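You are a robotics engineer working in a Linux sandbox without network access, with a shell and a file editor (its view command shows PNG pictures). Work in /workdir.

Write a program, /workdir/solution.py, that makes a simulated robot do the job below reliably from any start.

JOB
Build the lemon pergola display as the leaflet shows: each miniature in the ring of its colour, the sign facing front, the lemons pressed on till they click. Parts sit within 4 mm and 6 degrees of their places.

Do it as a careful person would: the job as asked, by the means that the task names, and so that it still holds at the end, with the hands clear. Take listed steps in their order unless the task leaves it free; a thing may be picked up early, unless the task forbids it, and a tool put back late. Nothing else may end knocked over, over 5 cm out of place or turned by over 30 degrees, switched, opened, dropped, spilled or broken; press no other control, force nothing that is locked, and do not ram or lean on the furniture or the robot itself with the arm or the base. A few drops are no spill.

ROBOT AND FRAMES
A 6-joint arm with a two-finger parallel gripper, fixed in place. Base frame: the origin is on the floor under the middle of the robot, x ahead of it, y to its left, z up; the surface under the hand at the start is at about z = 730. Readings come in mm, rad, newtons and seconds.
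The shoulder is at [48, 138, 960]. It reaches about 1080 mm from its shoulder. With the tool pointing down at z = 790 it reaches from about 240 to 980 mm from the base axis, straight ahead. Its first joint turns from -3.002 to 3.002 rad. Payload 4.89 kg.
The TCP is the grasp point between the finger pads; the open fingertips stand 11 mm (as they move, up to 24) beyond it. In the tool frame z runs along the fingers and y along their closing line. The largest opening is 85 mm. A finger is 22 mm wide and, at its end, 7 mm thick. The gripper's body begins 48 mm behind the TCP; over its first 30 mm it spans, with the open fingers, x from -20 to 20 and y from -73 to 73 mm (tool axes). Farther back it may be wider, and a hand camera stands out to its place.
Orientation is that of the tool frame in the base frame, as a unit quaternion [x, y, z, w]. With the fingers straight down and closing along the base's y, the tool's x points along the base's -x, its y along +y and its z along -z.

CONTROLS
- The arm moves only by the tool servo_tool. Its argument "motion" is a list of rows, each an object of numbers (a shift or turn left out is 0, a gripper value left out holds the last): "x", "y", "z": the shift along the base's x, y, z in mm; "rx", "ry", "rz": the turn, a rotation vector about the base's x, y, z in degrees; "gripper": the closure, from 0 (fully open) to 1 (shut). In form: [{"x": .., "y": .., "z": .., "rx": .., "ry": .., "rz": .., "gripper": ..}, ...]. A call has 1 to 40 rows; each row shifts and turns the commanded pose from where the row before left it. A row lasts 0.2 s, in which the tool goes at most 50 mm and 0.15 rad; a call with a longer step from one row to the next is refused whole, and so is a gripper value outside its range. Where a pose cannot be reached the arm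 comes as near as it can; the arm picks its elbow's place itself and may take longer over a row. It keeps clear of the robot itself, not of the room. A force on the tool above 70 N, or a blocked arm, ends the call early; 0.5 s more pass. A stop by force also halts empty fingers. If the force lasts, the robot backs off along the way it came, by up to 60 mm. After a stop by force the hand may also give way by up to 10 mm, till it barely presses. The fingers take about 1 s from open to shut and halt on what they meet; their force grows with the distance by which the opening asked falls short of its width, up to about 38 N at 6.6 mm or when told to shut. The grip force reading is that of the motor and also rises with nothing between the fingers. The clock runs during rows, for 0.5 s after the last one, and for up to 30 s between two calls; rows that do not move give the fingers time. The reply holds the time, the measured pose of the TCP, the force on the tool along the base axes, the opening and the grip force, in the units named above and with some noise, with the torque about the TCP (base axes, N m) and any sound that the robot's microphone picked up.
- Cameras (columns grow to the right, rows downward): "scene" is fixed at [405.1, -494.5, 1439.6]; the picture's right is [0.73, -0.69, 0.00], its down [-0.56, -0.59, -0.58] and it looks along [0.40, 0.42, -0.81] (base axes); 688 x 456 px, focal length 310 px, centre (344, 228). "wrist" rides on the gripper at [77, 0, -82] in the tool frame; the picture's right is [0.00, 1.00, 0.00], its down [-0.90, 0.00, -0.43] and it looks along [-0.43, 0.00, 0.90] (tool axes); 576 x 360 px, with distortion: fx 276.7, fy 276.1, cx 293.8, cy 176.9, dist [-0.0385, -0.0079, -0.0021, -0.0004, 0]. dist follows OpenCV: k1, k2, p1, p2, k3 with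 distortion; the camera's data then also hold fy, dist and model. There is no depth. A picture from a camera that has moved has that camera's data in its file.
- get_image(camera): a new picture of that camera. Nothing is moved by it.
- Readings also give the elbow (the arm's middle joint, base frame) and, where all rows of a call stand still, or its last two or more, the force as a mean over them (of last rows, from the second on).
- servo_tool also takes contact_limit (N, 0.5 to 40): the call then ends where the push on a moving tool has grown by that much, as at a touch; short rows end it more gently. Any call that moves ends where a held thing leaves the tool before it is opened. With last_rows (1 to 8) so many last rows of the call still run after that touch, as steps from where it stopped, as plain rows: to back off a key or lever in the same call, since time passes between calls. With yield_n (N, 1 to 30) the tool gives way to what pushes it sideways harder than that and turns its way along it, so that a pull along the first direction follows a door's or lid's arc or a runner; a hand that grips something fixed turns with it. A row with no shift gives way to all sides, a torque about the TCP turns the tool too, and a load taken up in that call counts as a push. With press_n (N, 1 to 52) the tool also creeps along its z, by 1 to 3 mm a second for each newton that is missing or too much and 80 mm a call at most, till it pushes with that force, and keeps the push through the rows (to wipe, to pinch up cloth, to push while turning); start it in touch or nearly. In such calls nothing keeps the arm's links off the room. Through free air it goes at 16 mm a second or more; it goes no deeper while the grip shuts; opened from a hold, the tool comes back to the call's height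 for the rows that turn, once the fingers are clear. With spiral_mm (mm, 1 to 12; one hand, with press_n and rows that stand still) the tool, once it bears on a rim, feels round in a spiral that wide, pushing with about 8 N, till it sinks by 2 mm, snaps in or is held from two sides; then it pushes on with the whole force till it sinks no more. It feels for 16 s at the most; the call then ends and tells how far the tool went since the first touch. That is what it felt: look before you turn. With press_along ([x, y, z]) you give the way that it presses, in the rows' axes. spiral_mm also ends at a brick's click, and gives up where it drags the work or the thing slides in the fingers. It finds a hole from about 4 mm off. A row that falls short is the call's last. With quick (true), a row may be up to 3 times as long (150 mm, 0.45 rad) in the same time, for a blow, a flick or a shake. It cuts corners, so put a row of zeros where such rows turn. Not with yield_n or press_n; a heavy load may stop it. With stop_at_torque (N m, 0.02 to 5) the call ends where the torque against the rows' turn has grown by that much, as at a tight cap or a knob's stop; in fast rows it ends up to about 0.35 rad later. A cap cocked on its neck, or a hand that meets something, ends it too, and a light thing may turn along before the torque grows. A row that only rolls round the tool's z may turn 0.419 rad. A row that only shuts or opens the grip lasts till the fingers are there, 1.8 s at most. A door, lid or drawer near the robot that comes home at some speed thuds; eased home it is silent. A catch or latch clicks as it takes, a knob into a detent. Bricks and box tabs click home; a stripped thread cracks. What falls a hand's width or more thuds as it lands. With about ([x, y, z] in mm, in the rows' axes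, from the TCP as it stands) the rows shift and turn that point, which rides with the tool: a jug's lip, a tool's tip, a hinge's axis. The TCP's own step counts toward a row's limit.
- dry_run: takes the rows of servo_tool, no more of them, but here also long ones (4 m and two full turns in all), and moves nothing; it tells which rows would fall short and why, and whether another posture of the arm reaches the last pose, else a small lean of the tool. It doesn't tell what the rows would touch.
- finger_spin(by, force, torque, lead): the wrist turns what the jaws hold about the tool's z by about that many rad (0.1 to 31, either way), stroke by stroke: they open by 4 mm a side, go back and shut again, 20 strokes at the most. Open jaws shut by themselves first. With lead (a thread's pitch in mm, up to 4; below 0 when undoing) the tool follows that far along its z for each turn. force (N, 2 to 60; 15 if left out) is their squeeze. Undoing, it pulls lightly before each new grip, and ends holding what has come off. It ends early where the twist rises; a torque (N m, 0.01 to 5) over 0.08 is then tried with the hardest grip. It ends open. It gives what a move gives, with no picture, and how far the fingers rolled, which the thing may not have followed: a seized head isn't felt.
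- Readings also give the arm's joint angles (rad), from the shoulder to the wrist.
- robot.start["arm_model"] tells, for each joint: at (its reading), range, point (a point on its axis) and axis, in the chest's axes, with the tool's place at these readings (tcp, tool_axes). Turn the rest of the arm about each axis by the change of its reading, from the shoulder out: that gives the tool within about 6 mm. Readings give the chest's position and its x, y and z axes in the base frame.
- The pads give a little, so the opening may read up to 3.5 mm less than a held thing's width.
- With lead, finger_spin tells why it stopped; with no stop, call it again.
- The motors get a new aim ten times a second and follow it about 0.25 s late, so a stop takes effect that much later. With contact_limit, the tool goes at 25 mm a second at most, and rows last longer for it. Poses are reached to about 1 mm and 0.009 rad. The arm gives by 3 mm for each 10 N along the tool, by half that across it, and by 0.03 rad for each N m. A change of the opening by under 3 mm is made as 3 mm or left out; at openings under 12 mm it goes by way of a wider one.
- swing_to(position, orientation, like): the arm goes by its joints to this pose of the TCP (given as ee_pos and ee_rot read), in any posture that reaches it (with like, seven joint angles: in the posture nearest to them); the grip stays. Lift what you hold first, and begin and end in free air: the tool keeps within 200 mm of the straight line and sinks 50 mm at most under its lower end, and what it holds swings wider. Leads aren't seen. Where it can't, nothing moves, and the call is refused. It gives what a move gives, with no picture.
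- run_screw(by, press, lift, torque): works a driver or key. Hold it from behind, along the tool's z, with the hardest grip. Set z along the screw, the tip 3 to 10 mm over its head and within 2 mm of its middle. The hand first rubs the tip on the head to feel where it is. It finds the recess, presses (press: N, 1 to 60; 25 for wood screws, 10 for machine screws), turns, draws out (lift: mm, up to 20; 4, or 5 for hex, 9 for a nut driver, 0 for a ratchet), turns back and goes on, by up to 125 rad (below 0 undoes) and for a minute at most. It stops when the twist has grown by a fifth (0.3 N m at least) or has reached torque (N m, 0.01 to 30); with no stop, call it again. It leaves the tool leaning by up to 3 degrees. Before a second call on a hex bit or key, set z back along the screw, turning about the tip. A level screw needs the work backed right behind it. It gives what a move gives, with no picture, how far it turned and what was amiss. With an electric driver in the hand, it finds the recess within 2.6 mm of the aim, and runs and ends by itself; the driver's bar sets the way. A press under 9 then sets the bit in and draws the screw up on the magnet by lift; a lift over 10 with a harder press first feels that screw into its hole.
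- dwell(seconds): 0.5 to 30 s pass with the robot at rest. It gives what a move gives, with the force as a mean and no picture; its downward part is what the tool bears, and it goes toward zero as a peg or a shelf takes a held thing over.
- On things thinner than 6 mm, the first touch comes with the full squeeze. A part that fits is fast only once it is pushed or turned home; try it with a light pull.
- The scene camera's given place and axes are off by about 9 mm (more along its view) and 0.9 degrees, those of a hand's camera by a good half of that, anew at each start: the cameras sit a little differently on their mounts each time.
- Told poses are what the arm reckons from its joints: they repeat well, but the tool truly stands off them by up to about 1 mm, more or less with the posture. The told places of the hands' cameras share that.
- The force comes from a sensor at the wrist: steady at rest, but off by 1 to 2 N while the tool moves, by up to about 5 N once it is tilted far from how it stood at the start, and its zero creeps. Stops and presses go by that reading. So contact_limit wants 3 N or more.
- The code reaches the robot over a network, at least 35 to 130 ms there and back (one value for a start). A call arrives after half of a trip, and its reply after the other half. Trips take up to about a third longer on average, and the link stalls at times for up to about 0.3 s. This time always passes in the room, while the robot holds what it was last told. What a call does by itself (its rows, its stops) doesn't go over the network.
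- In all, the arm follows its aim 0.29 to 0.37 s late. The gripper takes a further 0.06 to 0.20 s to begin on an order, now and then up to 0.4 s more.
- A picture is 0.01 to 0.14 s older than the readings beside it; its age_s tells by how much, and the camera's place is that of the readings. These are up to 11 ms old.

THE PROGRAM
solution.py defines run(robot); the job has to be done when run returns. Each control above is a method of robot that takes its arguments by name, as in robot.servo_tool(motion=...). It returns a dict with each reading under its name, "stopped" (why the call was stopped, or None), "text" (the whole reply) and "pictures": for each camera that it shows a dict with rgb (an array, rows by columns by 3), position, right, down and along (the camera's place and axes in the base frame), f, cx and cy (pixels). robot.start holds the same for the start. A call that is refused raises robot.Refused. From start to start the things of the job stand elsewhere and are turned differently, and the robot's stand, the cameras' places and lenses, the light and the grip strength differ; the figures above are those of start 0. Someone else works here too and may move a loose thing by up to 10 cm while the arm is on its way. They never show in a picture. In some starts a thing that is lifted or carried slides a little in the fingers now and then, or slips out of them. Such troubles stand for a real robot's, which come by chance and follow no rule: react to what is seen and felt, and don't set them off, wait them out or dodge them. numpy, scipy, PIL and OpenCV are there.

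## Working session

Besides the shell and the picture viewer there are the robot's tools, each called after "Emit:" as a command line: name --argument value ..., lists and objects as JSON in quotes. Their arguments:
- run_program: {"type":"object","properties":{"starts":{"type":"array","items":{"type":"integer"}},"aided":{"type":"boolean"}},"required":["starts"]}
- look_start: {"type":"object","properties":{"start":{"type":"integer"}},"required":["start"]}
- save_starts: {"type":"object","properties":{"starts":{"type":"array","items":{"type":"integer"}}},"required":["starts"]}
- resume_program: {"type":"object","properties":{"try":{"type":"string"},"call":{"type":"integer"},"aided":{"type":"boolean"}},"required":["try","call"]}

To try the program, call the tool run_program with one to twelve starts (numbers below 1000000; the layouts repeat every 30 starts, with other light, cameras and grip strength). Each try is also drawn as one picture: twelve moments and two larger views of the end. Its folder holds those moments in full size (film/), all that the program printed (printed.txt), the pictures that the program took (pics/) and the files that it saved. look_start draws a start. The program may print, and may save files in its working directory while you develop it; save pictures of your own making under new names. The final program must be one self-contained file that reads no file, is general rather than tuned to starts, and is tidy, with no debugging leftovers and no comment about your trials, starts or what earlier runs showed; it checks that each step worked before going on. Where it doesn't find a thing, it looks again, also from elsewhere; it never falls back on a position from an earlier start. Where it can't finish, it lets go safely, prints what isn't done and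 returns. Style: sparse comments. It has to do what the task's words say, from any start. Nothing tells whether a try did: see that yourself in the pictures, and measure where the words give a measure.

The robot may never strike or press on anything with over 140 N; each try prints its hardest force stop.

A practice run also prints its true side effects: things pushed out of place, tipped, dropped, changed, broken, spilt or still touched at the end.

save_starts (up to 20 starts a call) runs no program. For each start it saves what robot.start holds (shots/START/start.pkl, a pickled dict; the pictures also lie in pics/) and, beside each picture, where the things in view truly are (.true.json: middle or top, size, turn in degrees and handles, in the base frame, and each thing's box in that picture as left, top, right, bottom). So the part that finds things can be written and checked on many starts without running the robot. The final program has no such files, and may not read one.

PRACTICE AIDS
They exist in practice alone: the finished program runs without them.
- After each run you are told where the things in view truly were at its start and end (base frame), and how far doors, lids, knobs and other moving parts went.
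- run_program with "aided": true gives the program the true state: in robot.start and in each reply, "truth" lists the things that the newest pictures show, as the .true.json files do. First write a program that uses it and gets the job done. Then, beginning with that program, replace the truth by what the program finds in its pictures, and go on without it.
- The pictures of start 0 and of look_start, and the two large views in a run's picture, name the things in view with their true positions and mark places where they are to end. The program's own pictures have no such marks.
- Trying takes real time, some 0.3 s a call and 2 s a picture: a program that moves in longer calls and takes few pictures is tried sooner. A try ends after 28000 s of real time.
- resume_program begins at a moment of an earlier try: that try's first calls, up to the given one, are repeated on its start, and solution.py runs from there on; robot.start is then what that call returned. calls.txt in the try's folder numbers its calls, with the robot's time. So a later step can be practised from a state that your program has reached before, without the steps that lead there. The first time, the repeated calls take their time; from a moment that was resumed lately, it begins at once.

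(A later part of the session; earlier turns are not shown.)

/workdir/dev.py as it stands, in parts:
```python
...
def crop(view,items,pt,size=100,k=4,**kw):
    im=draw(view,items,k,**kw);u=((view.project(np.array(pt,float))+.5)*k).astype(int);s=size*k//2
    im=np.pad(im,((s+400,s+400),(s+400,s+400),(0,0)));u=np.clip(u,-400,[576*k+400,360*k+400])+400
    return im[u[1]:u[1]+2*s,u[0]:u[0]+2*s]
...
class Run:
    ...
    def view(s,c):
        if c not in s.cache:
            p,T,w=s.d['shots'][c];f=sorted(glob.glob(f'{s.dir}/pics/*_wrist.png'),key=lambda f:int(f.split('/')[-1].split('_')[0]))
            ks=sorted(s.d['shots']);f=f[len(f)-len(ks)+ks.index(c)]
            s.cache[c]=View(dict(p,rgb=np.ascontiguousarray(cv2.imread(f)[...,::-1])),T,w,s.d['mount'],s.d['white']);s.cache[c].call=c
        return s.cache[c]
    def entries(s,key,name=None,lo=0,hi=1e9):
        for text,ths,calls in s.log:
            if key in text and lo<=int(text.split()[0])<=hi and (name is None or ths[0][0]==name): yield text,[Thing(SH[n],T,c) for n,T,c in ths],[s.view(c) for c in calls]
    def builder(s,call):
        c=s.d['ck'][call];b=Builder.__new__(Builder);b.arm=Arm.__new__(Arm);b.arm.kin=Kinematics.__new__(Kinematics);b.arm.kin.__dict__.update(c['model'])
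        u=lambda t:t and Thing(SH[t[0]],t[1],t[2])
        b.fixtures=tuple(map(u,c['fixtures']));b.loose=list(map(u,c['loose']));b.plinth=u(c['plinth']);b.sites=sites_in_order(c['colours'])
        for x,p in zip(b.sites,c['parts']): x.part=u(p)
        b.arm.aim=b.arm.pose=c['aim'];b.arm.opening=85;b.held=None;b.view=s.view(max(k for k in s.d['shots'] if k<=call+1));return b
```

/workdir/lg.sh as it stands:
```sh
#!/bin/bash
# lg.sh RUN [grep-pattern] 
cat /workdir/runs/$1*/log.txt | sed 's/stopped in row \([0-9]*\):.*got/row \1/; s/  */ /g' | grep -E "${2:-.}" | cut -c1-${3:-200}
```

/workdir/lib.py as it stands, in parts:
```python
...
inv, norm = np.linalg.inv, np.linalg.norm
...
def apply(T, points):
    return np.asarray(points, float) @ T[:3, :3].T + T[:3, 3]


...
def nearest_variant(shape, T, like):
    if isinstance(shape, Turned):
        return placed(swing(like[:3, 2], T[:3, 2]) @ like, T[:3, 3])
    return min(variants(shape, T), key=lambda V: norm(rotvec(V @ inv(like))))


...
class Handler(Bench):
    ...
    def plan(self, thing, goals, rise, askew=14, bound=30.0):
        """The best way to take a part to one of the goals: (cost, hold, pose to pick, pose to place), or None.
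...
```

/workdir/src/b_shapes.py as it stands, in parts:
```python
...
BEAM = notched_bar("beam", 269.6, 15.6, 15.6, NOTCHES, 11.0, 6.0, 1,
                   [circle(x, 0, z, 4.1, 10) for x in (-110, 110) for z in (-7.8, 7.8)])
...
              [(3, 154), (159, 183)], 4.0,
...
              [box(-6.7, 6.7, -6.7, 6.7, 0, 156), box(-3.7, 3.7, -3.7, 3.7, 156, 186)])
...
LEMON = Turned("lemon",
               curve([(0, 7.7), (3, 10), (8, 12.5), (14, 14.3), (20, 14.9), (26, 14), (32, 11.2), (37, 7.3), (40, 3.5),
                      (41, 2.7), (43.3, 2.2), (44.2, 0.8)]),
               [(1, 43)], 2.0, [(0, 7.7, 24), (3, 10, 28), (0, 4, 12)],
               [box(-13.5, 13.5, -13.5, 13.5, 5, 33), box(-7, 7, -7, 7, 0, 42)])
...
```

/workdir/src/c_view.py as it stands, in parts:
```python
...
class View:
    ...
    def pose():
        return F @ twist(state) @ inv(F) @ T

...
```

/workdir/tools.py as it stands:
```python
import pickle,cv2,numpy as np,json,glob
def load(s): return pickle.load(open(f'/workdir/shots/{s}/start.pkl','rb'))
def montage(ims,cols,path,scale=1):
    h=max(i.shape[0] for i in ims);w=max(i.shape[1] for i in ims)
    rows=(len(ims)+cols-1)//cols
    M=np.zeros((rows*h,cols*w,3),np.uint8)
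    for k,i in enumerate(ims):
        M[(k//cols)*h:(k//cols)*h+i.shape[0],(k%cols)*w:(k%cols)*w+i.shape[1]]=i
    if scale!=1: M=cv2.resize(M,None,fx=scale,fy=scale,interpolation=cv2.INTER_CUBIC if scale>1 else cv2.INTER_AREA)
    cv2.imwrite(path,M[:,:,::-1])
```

```bash
cd /workdir && cat src/b_shapes.py src/c_view.py
```

```text
# ---------------------------------------------------------------- the kit

class Shape:
    """What all shapes have; the parts of the kit get the rest from describe."""

    def __init__(self, name, boxes, points):
        self.name, self.boxes, self.skin = name, boxes, points
        self.size, self.middle = np.ptp(points, axis=0), (points.min(0) + points.max(0)) / 2

    def describe(self, marks, likely, wobble, flips=()):
        """marks: colours and points that show them; likely: the least merit of a true find;
        wobble: the doubt in a rough guess at its turn; flips: turns that leave it looking much the same."""
        self.marks, self.likely, self.wobble, self.flips = marks, likely, wobble, flips


class Block(Shape):
    """A shape with flat faces: boxes for its body, and its edges as points with tangents."""

    def __init__(self, name, boxes, edges):
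        super().__init__(name, boxes, skin(boxes, max(7, boxes[0][1].max() / 20)))
        self.points, self.tangents = joined(edges)

    def outline(self, eye):
        seen = ~hidden(self.boxes, self.points, eye, -0.05)
        return self.points[seen], self.tangents[seen]


class Turned(Shape):
    """A shape that is round about its z: its profile as (z, radius), the stretches of it
    that have a clear outline, the spacing of points on that, and its rims."""

    def __init__(self, name, profile, flanks, pitch, rims, boxes):
        self.flanks, self.pitch = np.concatenate([np.arange(a, b, pitch / 12) for a, b in flanks]), pitch
        self.z, self.r = np.array(profile, float).T
        self.rims = joined([circle(0, 0, z, r, n) for z, r, n in rims])
        levels = np.linspace(0, self.z[-1], int(self.z[-1] / 6) + 2)
        super().__init__(name, boxes, np.vstack([circle(0, 0, z, self.radius(z), 12)[0] for z in levels]))

    def radius(self, z):
        return np.interp(z, self.z, self.r, left=0, right=0)

    def outline(self, eye):
        z = self.flanks
        r, slope = self.radius(z), self.radius(z + 0.5) - self.radius(z - 0.5)
        cosine = (r - slope * (z - eye[2])) / max(norm(eye[:2]), 0.1)
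        z, r, slope, cosine = (v[np.abs(cosine) < 1] for v in (z, r, slope, cosine))
        spaced = np.diff(np.floor((z + np.abs(np.diff(r * cosine, prepend=0)).cumsum()) / self.pitch), prepend=-1) > 0
        z, r, slope, cosine = (np.tile(v[spaced], 2) for v in (z, r, slope, cosine))
        a = np.arctan2(eye[1], eye[0]) + np.arccos(cosine) * np.repeat([1, -1], len(z) // 2)
        flank = np.c_[r * np.cos(a), r * np.sin(a), z]
        along = unit(np.cross(np.c_[np.cos(a), np.sin(a), -slope], eye - flank))
        points, tangents = joined([(flank, along), self.rims])
        ray = points[:, None] + np.geomspace(1, 90, 20)[:, None] * unit(eye - points)[:, None]
        seen = (np.hypot(ray[..., 0], ray[..., 1]) > self.radius(ray[..., 2]) - 0.15).all(1)
        return points[seen], tangents[seen]


def curve(profile):
    z, r = np.array(profile, float).T
    fine = np.linspace(z[0], z[-1], 90)
    return np.c_[fine, PchipInterpolator(z, r)(fine)]


def notched_bar(name, length, width, height, notches, gap, depth, side, extra=()):
    """A bar along x with notches in its top (side 1) or its bottom (side -1)."""
    x, y, top = length / 2, width / 2, side * height / 2
    floor = top - side * depth
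    cuts = [-x] + [n + s * gap / 2 for n in notches for s in (-1, 1)] + [x]
    boxes = [box(-x, x, -y, y, -top, floor)]
    edges = loop([(-x, -y, -top), (x, -y, -top), (x, y, -top), (-x, y, -top)]) + list(extra)
    for a, b in zip(cuts[::2], cuts[1::2]):
        boxes.append(box(a, b, -y, y, -top, top))
        edges += loop([(a, -y, top), (b, -y, top), (b, y, top), (a, y, top)], 4)
    edges += [line((e, -y, z), (e, y, z), 2) for e in (-x, x) for z in (-top, top)]
    for s in (-y, y):
        edges += [line((e, s, -top), (e, s, top), 4) for e in (-x, x)]
        for a, b in zip(cuts[1:-1:2], cuts[2::2]):
            edges += [line((a, s, top), (a, s, floor)), line((a, s, floor), (b, s, floor)),
                      line((b, s, floor), (b, s, top))]
    return Block(name, boxes, edges)


TABLE_Z, PLINTH_HEIGHT, TRAY_HEIGHT = 730.0, 28.0, 8.0
RINGS = [(x, 5.0) for x in (-86, -43, 0, 43, 86)]
HOLES = [(x, y) for y in (-55.0, 55.0) for x in (-110.0, 110.0)]
NOTCHES = (-72.0, -24.0, 24.0, 72.0)
SLOT_Y = -60.0

# The plinth's frame lies in the middle of its top; its front is towards -y.
PLINTH = Block("plinth", [box(-130, 130, -80, 80, -PLINTH_HEIGHT, 0)],
               loop([(-130.1, -80.1, 0), (130.1, -80.1, 0), (130.1, 80.1, 0), (-130.1, 80.1, 0)], 9)
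               + loop([(-65.7, -63, 0), (65.7, -63, 0), (65.7, -57, 0), (-65.7, -57, 0)], 7)
               + [circle(x, y, 0, 20.6, 24) for x, y in RINGS] + [circle(x, y, 0, 7.15, 16) for x, y in HOLES])
DISPLAY = Block("display", [box(-135, 135, -85, 85, 0, 195)], lid(-135, 135, -85, 85, 195, 30))
BEAM = notched_bar("beam", 269.6, 15.6, 15.6, NOTCHES, 11.0, 6.0, 1,
                   [circle(x, 0, z, 4.1, 10) for x in (-110, 110) for z in (-7.8, 7.8)])
RAFTER = notched_bar("rafter", 169.6, 9.85, 15.6, (-55, 55), 17.0, 6.0, -1)
# The sign stands on its frame's origin; its face is towards -y.
SIGN = Block("sign", [box(-65, 65, -2.6, 2.6, 0, 42)],
             [line((-65, y, z), (65, y, z), 5) for y in (-2.6, 2.6) for z in (0, 42)]
             + [line((x, y, 0), (x, y, 42), 3) for x in (-65, 65) for y in (-2.6, 2.6)]
             + [line((x, -2, z), (x, 2, z), 0.6) for x in (-65, 65) for z in (0, 42)])
BOTTLE = Turned("miniature",
                [(0, 14.9), (15.9, 14.9), (16, 15.2), (49, 15.2), (49.1, 14.9), (60, 14.5), (68, 13), (76, 9.7),
                 (81, 7.6), (88.4, 7.5), (88.5, 8.85), (102, 8.85)],
                [(18, 48), (90, 101)], 2.5,
                [(0.5, 14.7, 28), (16, 15.2, 28), (22.5, 15.2, 28), (42.5, 15.2, 28), (49, 15.2, 28), (88.5, 8.85, 20), (102, 8.85, 24)],
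                [box(-14, 14, -14, 14, 0, 74), box(-8.8, 8.8, -8.8, 8.8, 74, 102)])
POST = Turned("post", [(0, 6.75), (156.8, 6.75), (156.9, 3.7), (184, 3.7), (186, 2.2)],
              [(3, 154), (159, 183)], 4.0,
              [(0, 6.75, 20), (156.8, 6.75, 24), (186, 2.2, 8)],
              [box(-6.7, 6.7, -6.7, 6.7, 0, 156), box(-3.7, 3.7, -3.7, 3.7, 156, 186)])
# A lemon's frame lies in the mouth of its socket.
LEMON = Turned("lemon",
               curve([(0, 7.7), (3, 10), (8, 12.5), (14, 14.3), (20, 14.9), (26, 14), (32, 11.2), (37, 7.3), (40, 3.5),
                      (41, 2.7), (43.3, 2.2), (44.2, 0.8)]),
               [(1, 43)], 2.0, [(0, 7.7, 24), (3, 10, 28), (0, 4, 12)],
               [box(-13.5, 13.5, -13.5, 13.5, 5, 33), box(-7, 7, -7, 7, 0, 42)])

BOTTLE.describe([(None, circle(0, 0, 93, 6, 8)[0])], 0.33, (0.004, 0.004, 0))
POST.describe([("brown", line((0, 0, 30), (0, 0, 150))[0])], 0.4, (0.06, 0.06, 0))
LEMON.describe([("yellow", np.vstack([circle(0, 0, z, r, 8)[0] for z, r in ((12, 10), (20, 12), (28, 10), (35, 5))])),
                ("green", circle(0, 0, 1, 5, 8)[0])], 0.34, (0.08, 0.08, 0), [turn(Y, 180)])
SIGN.describe([(tint, line((-50, y, z), (50, y, z))[0]) for tint, y, z in
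               (("clay", 0, 42), ("clay", 2.6, 28), ("pale", -2.6, 28))], 0.3, (0.03, 0.02, 0.02), [turn(Z, 180)])
BEAM.describe([("brown", line(-130 * X, 130 * X)[0])], 0.35, (0.15, 0.05, 0.04), [turn(X, a) for a in (90, 180, 270)])
RAFTER.describe([("oak", line(-80 * X, 80 * X)[0])], 0.42, (0.1, 0.07, 0.05), [turn(X, 180)])


def tray(name, width, depth, fittings):
    """A board on the table, with fittings given as (x0, x1, y0, y1, top)."""
    solids = [(-width / 2, width / 2, -depth / 2, depth / 2, TRAY_HEIGHT)] + fittings
    return Block(name, [box(*s[:4], 0, s[4]) for s in solids], [edge for s in solids for edge in lid(*s, 14)])


PEGS = [(x, -91.0) for x in (-102, -34, 34, 102)]
HOLDER = shift(105.5, -55.5, TRAY_HEIGHT) @ turn(Z, -90)
RACK_TRAY = tray("tray with the rack", 280, 280, [(-124, 124, 84, 116, 28)]
                 + [(x - 3, x + 3, y - 3, y + 3, 17) for x, y in PEGS])
RAIL_TRAY = tray("tray with the rails", 290, 310,
                 [(-135, 55, y - 4, y + 4, 16) for y in (-25.5, -86)] + [(x - 4, x + 4, 72, 150, 16) for x in (-48, 48)]
                 + [(93, 102, -129, 17, 18), (109, 118, -129, 17, 18)])
# The table's frame lies in the middle of its front edge. Walls stand to its right and behind it,
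# a door stands out from the right wall, and another table adjoins it on the left.
TABLE = Block("table", [box(0, 780, -600, 600, -60, 0)], lid(0, 780, -600, 600, 0, 30))
ROOM = [box(-1200, 900, -800, -595, -800, 1400), box(740, 900, -800, 1400, -800, 1400),
        box(-1200, -98, -800, -480, -800, 1400), box(0, 780, 600, 1400, -60, 60)]
SLANT = shift(z=5) @ turn(X, -30)
LEAFLET = Block("leaflet", moved(SLANT, [box(-210, 210, 0, 10, 0, 305)]) + [box(-210, 210, 10, 170, 0, 10)],
                [line(*apply(SLANT, ends), 12) for ends in ([(-210, 0, 0), (210, 0, 0)], [(-210, 0, 0), (-210, 0, 200)],
                                                            [(210, 0, 0), (210, 0, 200)])])


# ---------------------------------------------------------------- the hand

CAMERA_AT = np.array([77.0, 0.0, -82.0])


def fingertip(opening):
    """How far the fingertips stand beyond the TCP."""
    return np.sqrt(56.8 ** 2 - (opening / 2 - 5.4) ** 2) - 32.0


@lru_cache(maxsize=None)
def hand_boxes(opening):
    """The fingers' pads and links, then the body and its camera, in the tool frame."""
    def link(a, b, half_x, half_y):
        a, b = np.r_[0, a], np.r_[0, b]
        return shift(*(a + b) / 2) @ swing(Z, b - a), np.array([half_x, half_y, norm(b - a) / 2 + 2])

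    y, tip = opening / 2, fingertip(opening)
    bend = np.arcsin(37.1 / 56.8) - np.arcsin((y - 5.4) / 56.8) - 0.13
    knuckle = (30.6 + 31.8 * np.cos(bend), -83.4 + 31.8 * np.sin(bend))
    outer, inner = (y + 25.2, tip - 51.4), (y + 7.3, tip - 44.9)
    finger = [box(-11, 11, y, y + 7, tip - 38, tip), box(-8, 8, y + 5, y + 13, tip - 45, tip - 17),
              link((y + 12, tip - 38), outer, 13.5, 7), link(outer, knuckle, 13.5, 7),
              link(inner, (12.7, -76.9), 19.5, 6.5), link(knuckle, (30.6, -83.4), 12, 7)]
    body = [box(-20, 20, -25, 25, -78, -48), box(-36, 36, -38, 38, -190, -72), box(-58, -30, -18, 18, -145, -100),
            box(30, 85, -8, 8, -130, -100),
            (shift(*CAMERA_AT) @ turn(Y, -25.5) @ shift(z=-17), np.array([18.0, 18.0, 18.0]))]
    return finger + moved(turn(Z, 180), finger) + body


@lru_cache(maxsize=None)
def hand_skin(opening):
    """Clouds of points on the pads, the links and the body, each with the room that it needs."""
    boxes = hand_boxes(opening)
    return [(skin([boxes[0], boxes[6]], 6), 0), (skin(boxes[1:6] + boxes[7:12], 11), 1.5), (skin(boxes[12:], 16), 6)]


# ---------------------------------------------------------------- pictures

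# hue, its spread, range of saturation, range of brightness (the plinth's top is 1)
TINTS = {"yellow": (54, 13, (0.42, 9), (0.3, 9)), "orange": (23, 10, (0.54, 9), (0.55, 9)),
         "green": (115, 40, (0.3, 9), (0.1, 9)), "blue": (220, 25, (0.38, 9), (0.3, 9)),
         "red": (354, 13, (0.4, 9), (0.35, 9)), "dark": (20, 18, (0.3, 9), (0.02, 0.45)),
         "brown": (19, 13, (0.3, 9), (0.02, 0.78)), "oak": (28, 11, (0.36, 9), (0.1, 1.1)),
         "clay": (14, 12, (0.28, 9), (0.2, 9)), "pale": (0, 999, (-1, 0.24), (0.3, 9))}
COLOURS = ("yellow", "orange", "green", "blue", "red")


class View:
    """A picture of the hand camera, with the tool's pose and the opening when it was taken."""

    def __init__(self, picture, tool, opening, mount, white):
        self.rgb = picture["rgb"]
        axes = np.array([picture["right"], picture["down"], picture["along"]]).T
        self.told = placed(twist(np.r_[0, 0, 0, Rotation.from_matrix(axes).as_rotvec()]), picture["position"])
        self.tool, self.opening = tool, opening
        self.focal = np.array([picture["f"], picture.get("fy", picture["f"])])
        self.centre = np.array([picture["cx"], picture["cy"]]) - 0.5
        self.dist = np.array(picture.get("dist", np.zeros(5)), float)
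        self.size = np.array(self.rgb.shape[1::-1])
        self.fingers = moved(tool, hand_boxes(round(opening))[:12])
        self.smooth = cv2.GaussianBlur(self.rgb.astype(np.float32), (0, 0), 0.7)
        self.smooth *= 128 / max(np.median(self.smooth), 40)
        self.twin = None
        self.adjust(mount, white)

    def adjust(self, mount, white=None):
        if white is not None:
            balanced = cv2.GaussianBlur((self.rgb / white).astype(np.float32), (0, 0), 0.7)
            self.hsv, self.log, self.tints = cv2.cvtColor(balanced, cv2.COLOR_RGB2HSV), np.log(balanced + 0.04), {}
            self.chroma = balanced @ np.float32([[-260, -130], [480, 130], [-220, 0]])
        self.pose = self.told @ mount
        self.eye = self.pose[:3, 3]

    def moved_to(self, tool):
        """The same camera at another pose of the tool, to tell what it would see."""
        other = copy.copy(self)
        other.pose = tool @ inv(self.tool) @ self.pose
        other.eye, other.fingers = other.pose[:3, 3], moved(tool, hand_boxes(85)[:12])
        return other

    def project(self, points):
        c = (points - self.eye) @ self.pose[:3, :3]
        depth = np.maximum(c[..., 2], 1.0)
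        x, y = c[..., 0] / depth, c[..., 1] / depth
        r = np.minimum(x * x + y * y, 2.5)
        k1, k2, p1, p2, k3 = self.dist
        gain = 1 + r * (k1 + r * (k2 + r * k3))
        bent = np.stack([x * gain + 2 * p1 * x * y + p2 * (r + 2 * x * x),
                         y * gain + 2 * p2 * x * y + p1 * (r + 2 * y * y)], -1)
        return bent * self.focal + self.centre

    def rays(self, pixels):
        flat = (np.asarray(pixels, float).reshape(-1, 1, 2) - self.centre) / self.focal
        return np.c_[cv2.undistortPoints(flat, np.eye(3), self.dist)[:, 0], np.ones(len(flat))] @ self.pose[:3, :3].T

    def on_plane(self, pixels, z):
        rays = self.rays(pixels)
        return self.eye + rays * ((z - self.eye[2]) / np.minimum(rays[:, 2], -0.05))[:, None]

    def inside(self, pixels, margin=4):
        return ((pixels > margin) & (pixels < self.size - 1 - margin)).all(-1)

    def sees(self, points, blockers=()):
        return self.inside(self.project(points)) & ~hidden(self.fingers + list(blockers), points, self.eye, 1.0)

    @cached_property
    def free(self):
        """1 where the picture shows the room, 0 where it shows the fingers."""
        mask = np.ones(self.size[::-1], np.float32)
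        for finger in self.fingers:
            corners = np.clip(self.project(skin([(finger[0], finger[1] + 1)], 999)), -2000, 2000)
            cv2.fillConvexPoly(mask, cv2.convexHull(corners.astype(np.int32)), 0)
        return cv2.erode(mask, np.ones((5, 5)), borderValue=0)

    def tint(self, name):
        """How well each pixel matches a named colour, from 0 to 1."""
        if name not in self.tints:
            hue, spread, saturation, value = TINTS[name]
            h, s, v = np.moveaxis(self.hsv, 2, 0)
            margins = [(spread - np.abs((h - hue + 180) % 360 - 180)) / 5, (s - saturation[0]) / 0.1,
                       (saturation[1] - s) / 0.1, (v - value[0]) / 0.06, (value[1] - v) / 0.1]
            self.tints[name] = np.clip(np.min(margins, 0) + 0.5, 0, 1)
        return self.tints[name]

    def normals(self, points, tangents):
        pixels = self.project(points)
        along = unit(self.project(points + 0.2 * tangents) - pixels)
        return pixels, np.stack([-along[..., 1], along[..., 0]], -1)

    def contrast(self, shape, pixels, normals, reach):
        """The colour gradient across the outline, in steps of half a pixel along the normals.

        With a twin picture, only edges count that both show at the same pixels.
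        """
        steps = np.arange(-reach - 1, reach + 1.1, 0.5)
        across = pixels[:, None] + steps[:, None] * normals[:, None]
        along = normals[:, None, ::-1] * [1, -1]
        image = self.chroma if shape is LEMON else self.smooth
        colours = sum(sample(image, across + s * along, cv2.INTER_CUBIC) for s in (-1, 0, 1)) / 3
        gradient = norm(colours[:, 2:] - colours[:, :-2], axis=2)
        if self.twin:
            gradient = np.minimum(gradient, self.twin.contrast(shape, pixels, normals, reach)[1])
        return steps[1:-1], gradient

    def edges(self, shape, points, tangents, reach):
        """The picture's edge next to each outline point: pixel, normal and weight."""
        pixels, normals = self.normals(points, tangents)
        steps, g = self.contrast(shape, pixels, normals, reach)
        peaks = (g[:, 1:-1] >= g[:, :-2]) & (g[:, 1:-1] > g[:, 2:])
        merit = peaks * np.sqrt(g[:, 1:-1]) * np.exp(-0.7 * (steps[1:-1] / reach) ** 2)
        rows, best = np.arange(len(points)), merit.argmax(1) + 1
        a, b, c = g[rows, best - 1], g[rows, best], g[rows, best + 1]
        offset = steps[best] + np.clip(0.25 * (a - c) / np.minimum(a - 2 * b + c, -1e-6), -0.5, 0.5)
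        return pixels + offset[:, None] * normals, normals, peaks.any(1) * b ** 2 / (b ** 2 + 100)


def sample(image, pixels, how=cv2.INTER_LINEAR):
    pixels = np.clip(pixels, -9, 9999).astype(np.float32)
    return cv2.remap(image, pixels[..., 0], pixels[..., 1], how)


def outline_in(view, shape, T, blockers=()):
    """The outline points of a shape at T that the view shows, in the shape's frame."""
    points, tangents = shape.outline(apply(inv(T), view.eye))
    if not len(points):
        return points, tangents
    ray = unit(apply(inv(T), view.eye) - points)
    seen = view.sees(apply(T, points), blockers) & (np.abs((ray * tangents).sum(1)) < 0.97)
    return points[seen], tangents[seen]


def calibrate(views, T, mount):
    """The camera's true seat on its mount and the plinth's pose, from views of the plinth."""
    x = np.r_[mount[:3, 3], rotvec(mount), T[:3, 3], np.radians(heading(T[:, 0]))]

    def unpack(x):
        for view in views:
            view.adjust(twist(x[:6]))
        return twist(np.r_[x[6:9], 0, 0, x[9]])

    def misfit(x):
        T = unpack(x)
        errors = [((view.project(apply(T, points)) - pixels) * normals).sum(1) * weights
                  for view, points, pixels, normals, weights in matches]
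        return np.concatenate(errors + [x[:3] / 8, x[3:6] / 0.015])

    unpack(x)
    own = [fit(PLINTH, T, [view], (8, 8, 8, 0.02, 0.02, 0.05), scan=12)[0] for view in views]
    for reach in (2, 1.5, 1.5):
        matches = []
        for view, S in zip(views, own):
            points, tangents = outline_in(view, PLINTH, S)
            matches.append((view, points, *view.edges(PLINTH, apply(S, points), tangents @ S[:3, :3].T, reach)))
        if reach == 2:
            x = least_squares(misfit, x, loss="soft_l1", x_scale="jac").x
        x = least_squares(misfit, x, loss="cauchy", f_scale=0.3, x_scale="jac").x
        own = [unpack(x)] * len(views)
    return twist(x[:6]), own[0]


def support(shape, T, views, blockers=()):
    """The share of the visible outline that lies on an edge of the pictures, and its number of points."""
    hits = []
    for view in views:
        points, tangents = outline_in(view, shape, T, blockers)
        if len(points):
            found, _, weights = view.edges(shape, apply(T, points), tangents @ T[:3, :3].T, 2)
            hits.append(weights * np.exp(-((found - view.project(apply(T, points))) ** 2).sum(1) / 1.5))
    hits = np.concatenate(hits + [np.zeros(0)])
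    return hits.sum() / (len(hits) + 3), len(hits)


def tinted(views, points, name, blockers=()):
    """The share of the points that show a colour."""
    values = [sample(view.tint(name), view.project(points)[None])[0][view.sees(points, blockers)] for view in views]
    values = np.concatenate(values + [np.zeros(0)])
    return values.mean() if len(values) else 0.0


def motion_of(view, points, centre, normals):
    """How far each point's picture moves along its normal for a small shift and turn about the centre."""
    pixels = view.project(points)
    by_shift = np.stack([((view.project(points + 0.1 * e) - pixels) * normals).sum(1) for e in (X, Y, Z)], 1) / 0.1
    return np.c_[by_shift, np.cross(points - centre, by_shift)]


def fit(shape, T, views, slack, scan=0.0, blockers=(), frame=None):
    """Moves a shape from T onto the pictures' edges; gives the pose and its support.

    slack is the doubt in T as three shifts and three turns (rad) in the given frame, by default
    the base's axes at the shape's origin. With scan, so many mm around T are searched first.
    """
    F = shift(*T[:3, 3]) if frame is None else frame
    axes, slack = F[:3, :3], np.maximum(slack, 1e-5)
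    to_base = np.kron(np.eye(2), axes)
    state = np.zeros(6)

    def pose():
        return F @ twist(state) @ inv(F) @ T

    def outlines():
        S = pose()
        for view in views:
            points, tangents = outline_in(view, shape, S, blockers)
            if len(points):
                yield view, apply(S, points), tangents @ S[:3, :3].T

    if scan:
        steps, tables = [], []
        for view, points, tangents in outlines():
            pixels, normals = view.normals(points, tangents)
            steps.append(motion_of(view, points, F[:3, 3], normals) @ to_base)
            g = view.contrast(shape, pixels, normals, 40)[1]
            g = ndimage.maximum_filter1d(g / (g + 15), 3, axis=1)
            tables.append(g - ndimage.uniform_filter1d(g, 21, axis=1))
        if steps:
            steps, tables = np.vstack(steps), np.vstack(tables)
            rows, rng = np.arange(len(steps)), np.random.default_rng(0)
            spread = slack * scan / slack[:3].max()
            pool = np.zeros((1, 6))
            for width, count in ((1, 4000), (0.3, 1500), (0.1, 800)):
                trials = pool[rng.integers(len(pool), size=count)] + rng.uniform(-1, 1, (count, 6)) * spread * width
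                pool = np.vstack([pool, trials])
                cells = np.clip(np.rint(2 * pool @ steps.T + 81), 0, tables.shape[1] - 1).astype(int)
                merit = tables[rows, cells].mean(1) - 0.002 * ((pool / spread) ** 2).sum(1)
                pool = pool[np.argsort(-merit)[:12]]
            state = pool[0]
    for reach in (3, 2.5, 2, 1.5, 1.5):
        rows, errors, weights = [], [], []
        for view, points, tangents in outlines():
            found, normals, weight = view.edges(shape, points, tangents, reach)
            rows.append(motion_of(view, points, apply(F, state[:3]), normals) @ to_base)
            errors.append(((found - view.project(points)) * normals).sum(1))
            weights.append(weight)
        if not rows:
            return T, 0.0
        J, errors, weights = np.vstack(rows), np.concatenate(errors), np.concatenate(weights)
        step = np.zeros(6)
        for _ in range(4):
            w = weights / (1 + ((errors - J @ step) / (reach / 3)) ** 2)
            step = np.linalg.solve(J.T @ (w[:, None] * J) + np.diag(slack ** -2.0),
                                   J.T @ (w * errors) - state / slack ** 2)
        state = state + step
    return pose(), support(shape, pose(), views, blockers)[0]
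```

```bash
cd /workdir && ./lg.sh 021_start5 '^ ?(4[5-9][0-9]|5[0-9][0-9]|6[0-9][0-9]|7[0-9][0-9]) ' 170 | grep -v -E 'creep|track' | head -120; cat > t13.py <<'E'
from dev import *
import sys
r=Run(sys.argv[1]);lo,hi=int(sys.argv[2]),int(sys.argv[3])
ims=[]
for text,ths,vs in r.entries('in hand firm','lemon',lo,hi):
    print(text)
    ims.append(crop(vs[1],[(t.shape,t.pose) for t in ths],ths[0].middle,150,3,gamma=.7))
    if len(ims)>=9: break
while len(ims)%3: ims.append(ims[0]*0)
cv2.imwrite('tmp/a.png',np.vstack([np.hstack(ims[i:i+3]) for i in range(0,len(ims),3)])[...,::-1])
E
python3 t13.py 021_start5 460 480
```

```text
 451 803.9 lowered high -0.23 [0.6 0.0] [-0.2 0.1 0.2] [0.0 0.1 -0.0]
 456 809.3 measure rafter [-0.2 0.6 -0.5] 1.04 merit 0.76
 456 809.3 --- checkpoint 16 cpu 89.77
 460 815.8 inspect lemon [511.6 369.5 747.9] [-0.2 -0.6 -0.5] tilt 58.85 merit 0.60
 460 815.8 plan 3.63 tilts 13.85 45.00 open 44 [-12.0 0.0 32.0]
 463 820.1 hover [-0.0 0.0 -0.1] merit 0.63
 465 825.2 shut 30.00 [-0.5 0.8 0.0] [0.1 1.1 0.3]
 470 832.4 in hand firm [0.1 0.1 0.5] [-0.0 0.5 0.0] merit 0.30
 470 832.4 in hand slid [-0.2 0.2 1.0] [-0.0 1.0 0.0] merit 0.31
 477 839.8 lowered high 12.69 [0.4 -0.4] [1.6 -0.1 1.2] [0.0 0.3 -0.0]
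 482 843.8 in hand firm [-0.1 0.0 -0.0] [-0.0 0.1 -0.0] merit 0.31
 482 843.8 in hand slid [-0.6 0.1 0.8] [-0.0 0.7 -0.0] merit 0.33
 489 851.1 lowered high 12.87 [0.4 -0.1] [1.4 -0.5 0.8] [0.1 0.2 0.0]
 494 855.1 in hand firm [-0.0 0.1 0.3] [0.0 0.1 -0.0] merit 0.32
 494 855.1 in hand slid [-0.3 0.2 0.7] [0.0 0.5 -0.0] merit 0.33
 501 862.4 lowered high 12.56 [-0.0 0.4] [1.6 -0.6 2.1] [0.1 0.4 0.0]
 502 879.6 spiral high 12.37 [2.0 -0.3] [1.5 -0.7 9.9] es: [0.143, 0.213, 0.0, 2.327, 3.327, 1.74, 0.161]
 507 883.6 in hand firm [-0.2 0.0 -0.3] [-0.0 -0.4 -0.0] merit 0.25
 507 883.6 in hand slid [-1.2 0.2 1.2] [0.0 0.2 -0.0] merit 0.28
 511 887.8 lowered high 12.91 [0.2 -0.1] [1.5 -0.8 1.1] [0.1 0.3 0.1]
 512 905.1 spiral high 13.00 [1.3 0.8] [1.3 -0.8 6.6] .115, 0.195, 0.0, 2.335, 3.311, 1.672, 0.105]
 517 909.2 in hand firm [0.0 0.1 0.2] [0.0 0.3 -0.0] merit 0.29
 517 909.2 in hand slid [-0.3 0.2 0.7] [0.0 0.5 -0.0] merit 0.28
 524 916.2 lowered high 12.55 [-0.3 -0.3] [1.5 -0.6 1.3] [0.1 0.3 0.0]
 525 933.5 spiral high 12.62 [-4.7 1.1] [1.3 -1.1 7.5] s: [0.134, 0.194, 0.0, 2.346, 3.323, 1.709, 0.134]
 530 937.6 in hand firm [-0.1 -0.0 -0.0] [-0.0 0.2 0.0] merit 0.29
 530 937.6 in hand slid [-0.5 0.0 0.4] [0.0 0.5 -0.0] merit 0.31
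 537 944.8 lowered high 12.76 [-0.9 -0.3] [1.1 -0.8 1.2] [0.1 0.2 0.1]
 538 962.1 spiral high 12.79 [-6.7 1.2] [1.2 -1.5 8.7] s: [0.133, 0.194, 0.0, 2.356, 3.342, 1.705, 0.138]
 539 964.1 TROUBLE the lemon does not go in
 543 969.4 in hand firm [-0.1 -0.1 -0.3] [-0.0 -0.2 0.0] merit 0.47
 543 969.4 in hand slid [-0.1 -0.1 -0.3] [-0.0 -0.1 0.0] merit 0.46
 548 978.9 set down -0.32
 574 1008.4 surveyed 4 4 [0.2 -0.2 -0.1]
 574 1008.4 --- checkpoint 16 cpu 97.73
 578 1018.8 inspect lemon [511.6 370.8 748.3] [0.2 -0.4 -0.0] tilt 59.54 merit 0.56
 578 1018.8 plan 3.49 tilts 14.54 45.00 open 44 [-12.0 0.0 32.0]
 581 1022.6 hover [0.0 0.0 -0.1] merit 0.58
 583 1027.6 shut 29.60 [-0.5 -0.7 1.8] [-0.1 -1.3 0.2]
 588 1034.8 in hand firm [0.1 0.1 0.9] [-0.0 -0.1 0.0] merit 0.29
 588 1034.8 in hand slid [-0.3 0.2 1.8] [-0.0 -0.2 0.0] merit 0.33
 595 1042.2 lowered high 12.98 [-0.0 0.1] [1.0 -0.9 1.1] [0.1 0.2 0.1]
 600 1046.2 in hand firm [0.1 0.1 0.5] [-0.0 0.2 0.0] merit 0.31
 600 1046.2 in hand slid [0.2 0.2 0.6] [-0.1 0.1 0.0] merit 0.32
 607 1053.5 lowered high 12.41 [-0.2 0.3] [1.2 -0.9 1.2] [0.1 0.2 0.0]
 612 1057.5 in hand firm [0.0 0.0 0.2] [-0.0 0.0 0.0] merit 0.34
 612 1057.5 in hand slid [0.1 0.1 0.2] [-0.0 -0.0 0.0] merit 0.33
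 616 1062.2 lowered high 12.54 [0.0 -0.1] [0.7 -0.9 1.4] [0.1 0.2 0.1]
 617 1079.5 spiral high 11.98 [2.5 -1.1] [0.9 -1.3 8.7] 33, 0.204, 0.0, 2.325, 3.304, 1.719, 0.157]
 622 1083.5 in hand firm [-0.1 0.0 -0.8] [-0.0 -0.5 0.0] merit 0.30
 622 1083.5 in hand slid [-0.7 0.0 -0.0] [-0.0 -0.8 0.0] merit 0.31
 629 1090.4 lowered high 13.14 [-0.2 0.2] [0.3 -1.2 1.4] [0.1 0.2 0.1]
 630 1107.7 spiral high 13.06 [0.8 0.9] [1.1 -1.1 8.2] gles: [0.117, 0.19, 0.0, 2.328, 3.285, 1.677, 0.115]
 635 1111.7 in hand firm [0.0 -0.0 0.5] [-0.0 0.0 0.0] merit 0.33
 635 1111.7 in hand slid [-0.1 0.0 0.8] [-0.0 -0.2 0.0] merit 0.33
 639 1115.9 lowered high 12.62 [0.1 -0.3] [0.7 -1.3 0.8] [0.1 0.2 0.1]
 640 1133.2 spiral high 12.62 [-4.5 2.6] [1.0 -2.2 8.7] es: [0.141, 0.183, 0.0, 2.328, 3.267, 1.719, 0.148]
 645 1137.2 in hand firm [0.0 0.1 0.2] [-0.0 0.0 -0.0] merit 0.28
 645 1137.2 in hand slid [0.2 0.2 -0.1] [-0.0 -0.4 -0.0] merit 0.28
 649 1143.1 lowered high 1.13 [0.6 -0.1] [1.0 -1.2 2.1] [0.1 0.1 0.1]
 650 1144.8 SOUND heard: snap
 650 1144.8 pushed high -0.28 [0.9 -0.3] [1.4 -1.9 1.1] [0.0 0.1 0.1]
 655 1150.0 measure lemon [-0.3 0.1 -0.4] 0.43 merit 0.47
 655 1150.0 --- checkpoint 17 cpu 101.25
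 659 1157.5 inspect lemon [607.7 275.7 753.2] [-0.2 -0.6 0.3] tilt 85.07 merit 0.58
 659 1157.5 plan 5.03 tilts 40.07 45.00 open 44 [-12.0 0.0 32.0]
 662 1164.4 hover [-0.1 0.1 -0.0] merit 0.64
 664 1169.5 shut 29.60 [-0.9 -0.6 2.1] [0.6 0.3 1.4]
 669 1178.1 in hand firm [-0.0 0.1 0.2] [0.0 -0.3 -0.0] merit 0.29
 669 1178.1 in hand slid [-0.4 0.2 0.7] [0.0 -0.4 -0.0] merit 0.30
 676 1187.5 lowered high 0.76 [-0.1 -0.6] [0.7 -1.4 2.3] [0.2 0.2 0.1]
 677 1189.0 SOUND heard: snap
 677 1189.0 pushed high -0.19 [0.4 -0.8] [0.4 -0.7 0.6] [0.3 0.3 0.1]
 682 1194.4 measure lemon [0.4 1.4 -1.4] 1.09 merit 0.54
 682 1194.4 --- checkpoint 18 cpu 103.52
 686 1201.1 inspect lemon [546.3 415.0 753.8] [-0.2 0.3 0.1] tilt 84.97 merit 0.53
 686 1201.1 plan 4.83 tilts 39.97 45.00 open 44 [-12.0 0.0 32.0]
 689 1205.4 hover [0.1 -0.0 -0.2] merit 0.60
 691 1210.5 shut 29.60 [-1.4 0.5 1.0] [-0.2 0.1 1.1]
 696 1218.7 in hand firm [-0.1 -0.0 0.2] [-0.0 0.1 0.0] merit 0.32
 696 1218.7 in hand slid [-0.9 0.0 1.4] [-0.0 -0.2 0.0] merit 0.35
 700 1225.3 lowered high -0.02 [0.6 -0.3] [1.1 -1.0 0.8] [0.1 0.1 0.1]
 701 1226.8 SOUND heard: snap
 701 1226.8 pushed high -1.18 [0.6 -0.6] [1.2 -1.3 0.2] [0.0 0.1 0.1]
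 706 1232.3 measure lemon [0.0 0.3 -1.0] 0.31 merit 0.51
 706 1232.3 --- checkpoint 19 cpu 105.47
 710 1239.4 inspect lemon [473.3 530.0 744.7] [0.2 -1.5 0.6] tilt 101.64 merit 0.56
 710 1239.4 plan 7.32 tilts 56.64 45.00 open 44 [12.0 0.0 32.0]
 713 1244.2 hover [-0.0 -0.1 0.2] merit 0.37
 715 1249.3 shut 29.60 [0.6 0.5 -1.0] [1.1 -0.9 -0.4]
 720 1259.8 in hand firm [0.0 0.1 0.1] [0.0 -0.8 0.0] merit 0.29
 720 1259.8 in hand slid [-0.5 0.3 0.5] [0.0 -1.4 0.0] merit 0.35
 727 1269.0 lowered high -0.12 [0.3 0.9] [-1.5 1.0 0.9] [-0.1 -0.0 0.0]
 728 1270.4 SOUND heard: snap
 728 1270.4 pushed high -1.25 [1.0 1.0] [-0.7 1.6 -1.7] [-0.1 -0.1 0.0]
 733 1276.3 measure lemon [0.4 -0.6 -0.8] 0.02 merit 0.59
 733 1276.3 --- checkpoint 20 cpu 107.36
 739 1286.7 measure yellow miniature [0.3 -0.0 0.6] 0.34 merit 0.06
 739 1286.7 measure orange miniature [-0.3 1.1 0.3] 0.64 merit 0.48
 739 1286.7 measure green miniature [-0.2 -1.8 -0.1] 0.42 merit 0.31
 739 1286.7 measure blue miniature [-0.1 -0.2 0.5] 0.33 merit 0.65
 739 1286.7 measure red miniature [-0.3 -0.6 -1.4] 0.32 merit 0.65
 739 1286.7 measure sign [0.2 -0.3 -1.1] 0.93 merit 0.88
 739 1286.7 measure rafter [-0.0 0.4 0.4] 0.90 merit 0.82
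 739 1286.7 measure rafter [-0.3 0.4 0.2] 0.87 merit 0.83
 739 1286.7 measure rafter [-0.1 -0.1 0.1] 0.50 merit 0.83
 739 1286.7 measure rafter [-0.1 0.3 -0.0] 1.05 merit 0.75
 739 1286.7 measure lemon [-0.3 0.0 0.6] 0.73 merit 0.63
 739 1286.7 measure lemon [0.7 0.1 0.5] 0.49 merit 0.60
 739 1286.7 measure lemon [0.7 -0.3 0.7] 3.26 merit 0.55
 739 1286.7 measure lemon [0.9 -0.3 1.0] 1.88 merit 0.57
 470  832.4 in hand firm [0.1 0.1 0.5] [-0.0 0.5 0.0] merit 0.30
```

```bash
cd /workdir && cat > t13.py <<'E'
from dev import *
import sys
r=Run(sys.argv[1]);calls=eval(sys.argv[2]);ck=int(sys.argv[3])
b=r.builder(ck)
ims=[]
shots=sorted(r.d['shots'])
site=[s for s in b.sites if not s.part][0]
print(site, site.pose(b.plinth.pose)[:3,3], (b.plinth.pose@site.plan)[:3,3])
for s in b.sites:
    if s.part and s.shape in (POST,BEAM): print(s.part, apply(inv(b.plinth.pose),apply(s.part.pose,(0,0,180 if s.shape is POST else 0))), s.plan[:3,3])
for c in calls:
    v=r.view(c)
    E=[e for e in r.entries('in hand firm','lemon',0,c)]
    text,ths,vs=E[-1]
    held=inv(vs[1].tool)@ths[0].pose
    items=[(LEMON,v.tool@held),(POST,site.on[0].part.pose)]
    ims.append(crop(v,items,apply(v.tool@held,(0,0,0)),160,3,gamma=.7))
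while len(ims)%3: ims.append(ims[0]*0)
cv2.imwrite('tmp/a.png',np.vstack([np.hstack(ims[i:i+3]) for i in range(0,len(ims),3)])[...,::-1])
E
python3 t13.py 021_start5 "[470,472,484,634+1,637,647]" 456
```

```text
lemon at (-110, -55) on the plinth [602.92 170.69 909.59] [605.22 171.47 909.59]
post [-108.52  -56.92  158.22] [-110.  -55.  -22.]
post [110.25 -54.16 158.2 ] [110. -55. -22.]
post [-109.4    54.57  158.41] [-110.   55.  -22.]
post [110.3   55.11 157.72] [110.  55. -22.]
beam [  0.17 -54.81 142.7 ] [  0. -55. 143.]
beam [  0.39  55.14 143.06] [  0.  55. 143.]
```

View /workdir/tmp/a.png

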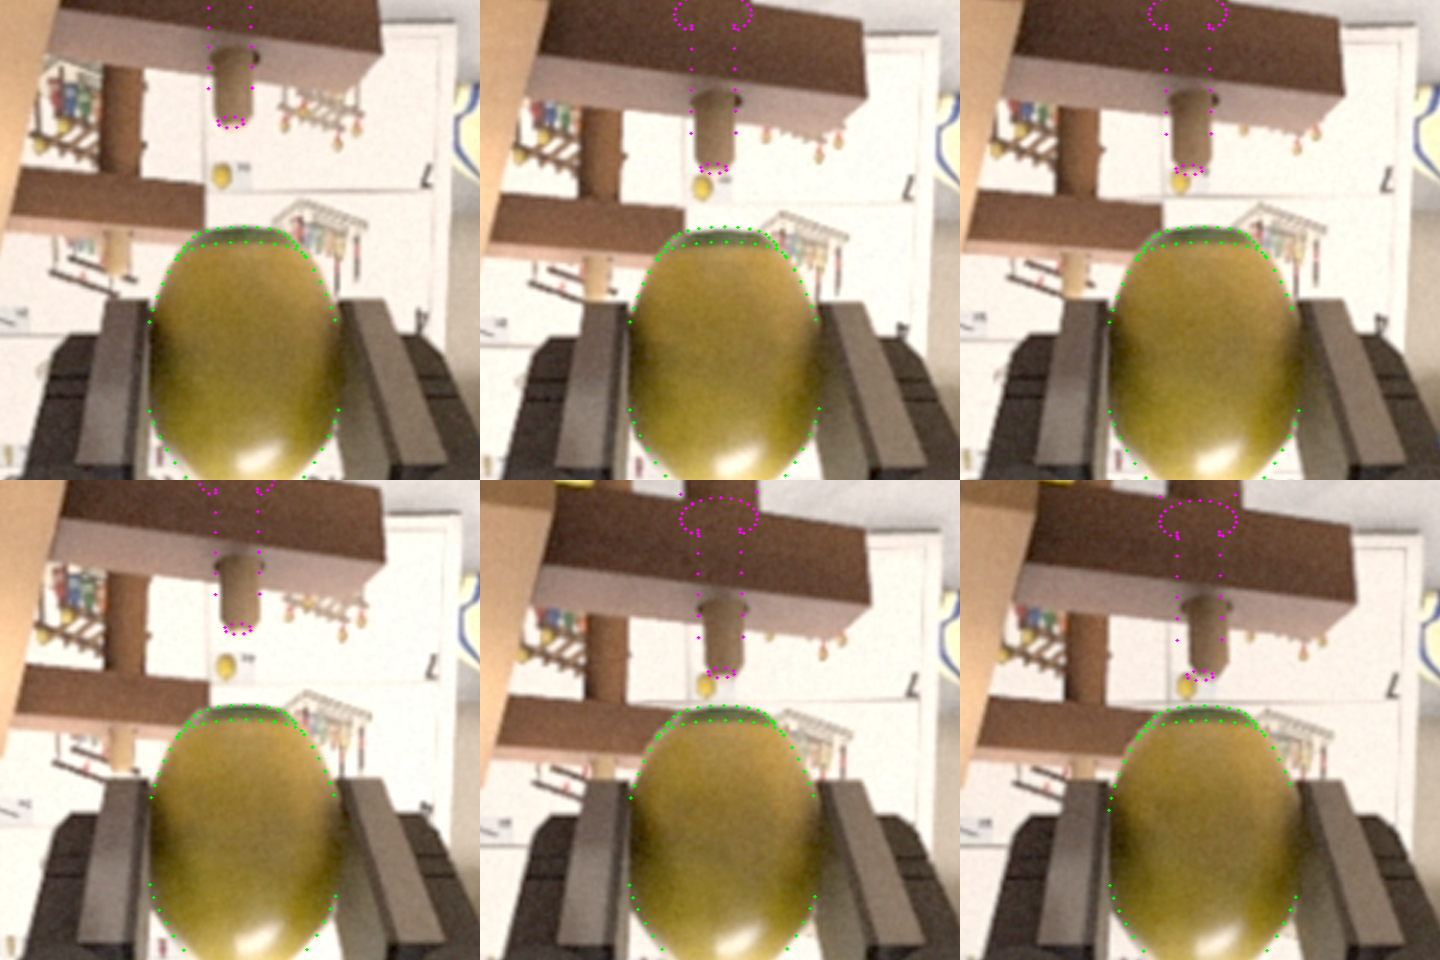

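```bash
cd /workdir && cat > t14.py <<'E'
from dev import *
import sys
for name in ['020_start2','020_start4','020_start8','021_start3','021_start0','021_start1','021_start5']:
    r=Run(name);cks=sorted(r.d['ck'])
    b=r.builder(cks[-1]);P=inv(b.plinth.pose)
    print(name)
    for k,s in enumerate(b.sites[-4:]):
        if not s.part: continue
        beam=b.sites[10+k//2]
        hole=apply(nearest_variant(BEAM,beam.part.pose,b.plinth.pose@beam.plan),(s.plan[0,3],0,0))
        top=apply(s.on[0].part.pose,(0,0,180));lem=apply(s.part.pose,(0,0,10))
        print('  post',(apply(P,top)-s.plan[:3,3])[:2],'hole',(apply(P,hole)-s.plan[:3,3])[:2],'lemon',(apply(P,lem)-s.plan[:3,3])[:2], 'err post %.1f hole %.1f'%(norm((top-lem)[:2]),norm((hole-lem)[:2])))
E
python3 t14.py; for s in 3 7 0 1 5; do echo "=== $s"; ./lg.sh 021_start$s 'lowered|inspect' 200 | awk '{if($3=="inspect"){printf "\n%s %s:", $4,($5~/min/?"m":"")} else printf " %s",$5}' | tr '\n' ';'; echo; done
```

```text
020_start2
  post [-0.23 -0.01] hole [-0.32 -0.03] lemon [0.53 0.69] err post 1.0 hole 1.1
  post [-1.25  0.14] hole [-0.32  0.58] lemon [-0.42  1.03] err post 1.2 hole 0.5
  post [0.08 0.35] hole [-0.41  0.89] lemon [0.2  0.33] err post 0.1 hole 0.8
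  post [-0.23 -0.39] hole [-0.42 -0.68] lemon [0.43 0.04] err post 0.8 hole 1.1
020_start4
  post [ 0.12 -1.36] hole [ 0.37 -0.86] lemon [-0.36 -0.86] err post 0.7 hole 0.7
  post [-0.17  0.88] hole [0.36 0.43] lemon [-0.13 -0.51] err post 1.4 hole 1.1
  post [0.24 1.46] hole [0.86 1.01] lemon [-0.46  1.2 ] err post 0.7 hole 1.3
  post [ 0.98 -0.2 ] hole [ 0.86 -0.08] lemon [1.36 0.16] err post 0.5 hole 0.6
020_start8
  post [-0.45 -0.81] hole [0.2  0.04] lemon [-0.08 -0.62] err post 0.4 hole 0.7
  post [ 0.59 -2.68] hole [ 0.2  -0.71] lemon [ 0.21 -2.47] err post 0.4 hole 1.8
  post [-0.12 -0.08] hole [-0.32 -0.59] lemon [-0.47  0.24] err post 0.5 hole 0.8
  post [ 0.16 -0.1 ] hole [-0.32 -0.43] lemon [-0.17  0.65] err post 0.8 hole 1.1
021_start3
  post [-0.85  0.04] hole [-0.09  0.07] lemon [0.01 0.5 ] err post 1.0 hole 0.4
  post [-0.12 -0.45] hole [-0.09  0.  ] lemon [ 0.39 -0.32] err post 0.5 hole 0.6
  post [ 0.1  -0.43] hole [ 0.09 -0.71] lemon [ 0.37 -0.38] err post 0.3 hole 0.4
  post [-0.32 -0.08] hole [0.09 0.24] lemon [ 0.88 -0.52] err post 1.3 hole 1.1
021_start0
  post [-1.29 -0.48] hole [-0.16 -0.66] lemon [ 0.54 -0.17] err post 1.9 hole 0.9
  post [0.33 0.52] hole [-0.17  0.76] lemon [0.84 0.82] err post 0.6 hole 1.0
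  post [0.01 0.2 ] hole [ 0.32 -0.34] lemon [ 0.53 -0.06] err post 0.6 hole 0.4
021_start1
  post [0.4  0.72] hole [0.69 0.55] lemon [ 1.15 -0.72] err post 1.6 hole 1.4
  post [-0.12  1.11] hole [0.69 0.5 ] lemon [0.8  0.25] err post 1.3 hole 0.3
  post [-0.39  0.43] hole [-0.09  0.05] lemon [ 0.54 -0.76] err post 1.5 hole 1.0
  post [0.1  0.04] hole [-0.09 -0.34] lemon [-1.08  1.34] err post 1.8 hole 2.0
021_start5
  post [ 1.48 -1.92] hole [ 0.17 -0.43] lemon [-0.25  0.21] err post 2.7 hole 0.8
  post [0.25 0.84] hole [0.17 0.81] lemon [0.6  1.44] err post 0.7 hole 0.8
  post [ 0.6  -0.43] hole [ 0.39 -0.1 ] lemon [-0.01  0.32] err post 1.0 hole 0.6
  post [0.3  0.11] hole [0.39 0.38] lemon [ 0.41 -0.61] err post 0.7 hole 1.0
=== 3
;yellow m: 5.26;orange m: -0.04;green m: 0.77;blue m: 0.54;red m: 0.08;sign : -0.57;post : 0.62;post : -0.07;post : -0.50;post : -0.32;beam : 0.65;beam : 0.63;rafter :;rafter : -0.77;rafter : -0.31;rafter : 0.41;rafter : 3.24 2.82;lemon : 0.95;lemon : 0.90;lemon : 1.00;lemon : 1.51
=== 7
;yellow m: 4.61;orange m: 0.42;green m: -1.50;blue m: 0.45;red m: 0.87;sign :;sign :;sign :;sign : 7.22;post : 0.25;post : -0.38;post : 0.57;post : 0.35;beam : 0.90;beam :;beam :;beam :
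=== 0
;yellow m: 5.14;orange m: 0.45;green m: -1.26;blue m: -0.14;red m: 0.31;sign : -0.51;post : 13.77;post : 0.16;post :;post : 1.39;post : 0.42;beam : 0.73;beam : 0.97;rafter : 0.16;rafter : -0.75;rafter : 0.22;rafter : -1.22;lemon : 1.09;lemon : 0.76;lemon : 1.00;lemon :;lemon :;lemon :;lemon :;lemon :
=== 1
;yellow m: 5.47;orange m: -0.40;green m: 0.66;blue m: -1.02;red m: 0.85;sign : 8.18 4.12 4.10;post : 0.26;post : 0.07;post : -0.96;post : -0.21;beam : 0.14;beam : 0.06;rafter : -0.32;rafter : -0.38;rafter : -0.77;rafter : 0.38;lemon : 10.93 10.72 10.60 -1.85 -6.07 9.43;lemon : 1.99;lemon : 14.32 14.44 14.06 13.65 13.50 13.87;lemon : 1.38;lemon : -0.21
=== 5
;yellow m: 4.93;orange m: -0.43;green m: 0.13;blue m: 0.03;red m: -0.35;sign : -2.03;post : 1.00;post : -0.71;post : 0.15;post : -0.47;beam :;beam : 1.05;beam : -0.88;rafter : -0.41;rafter : 2.72;rafter : -0.05;rafter : -0.23;lemon : 12.69 12.87 12.56 12.91 12.55 12.76;lemon : 12.98 12.41 12.54 13.14 12.62 1.13;lemon : 0.76;lemon : -0.02;lemon : -0.12
```

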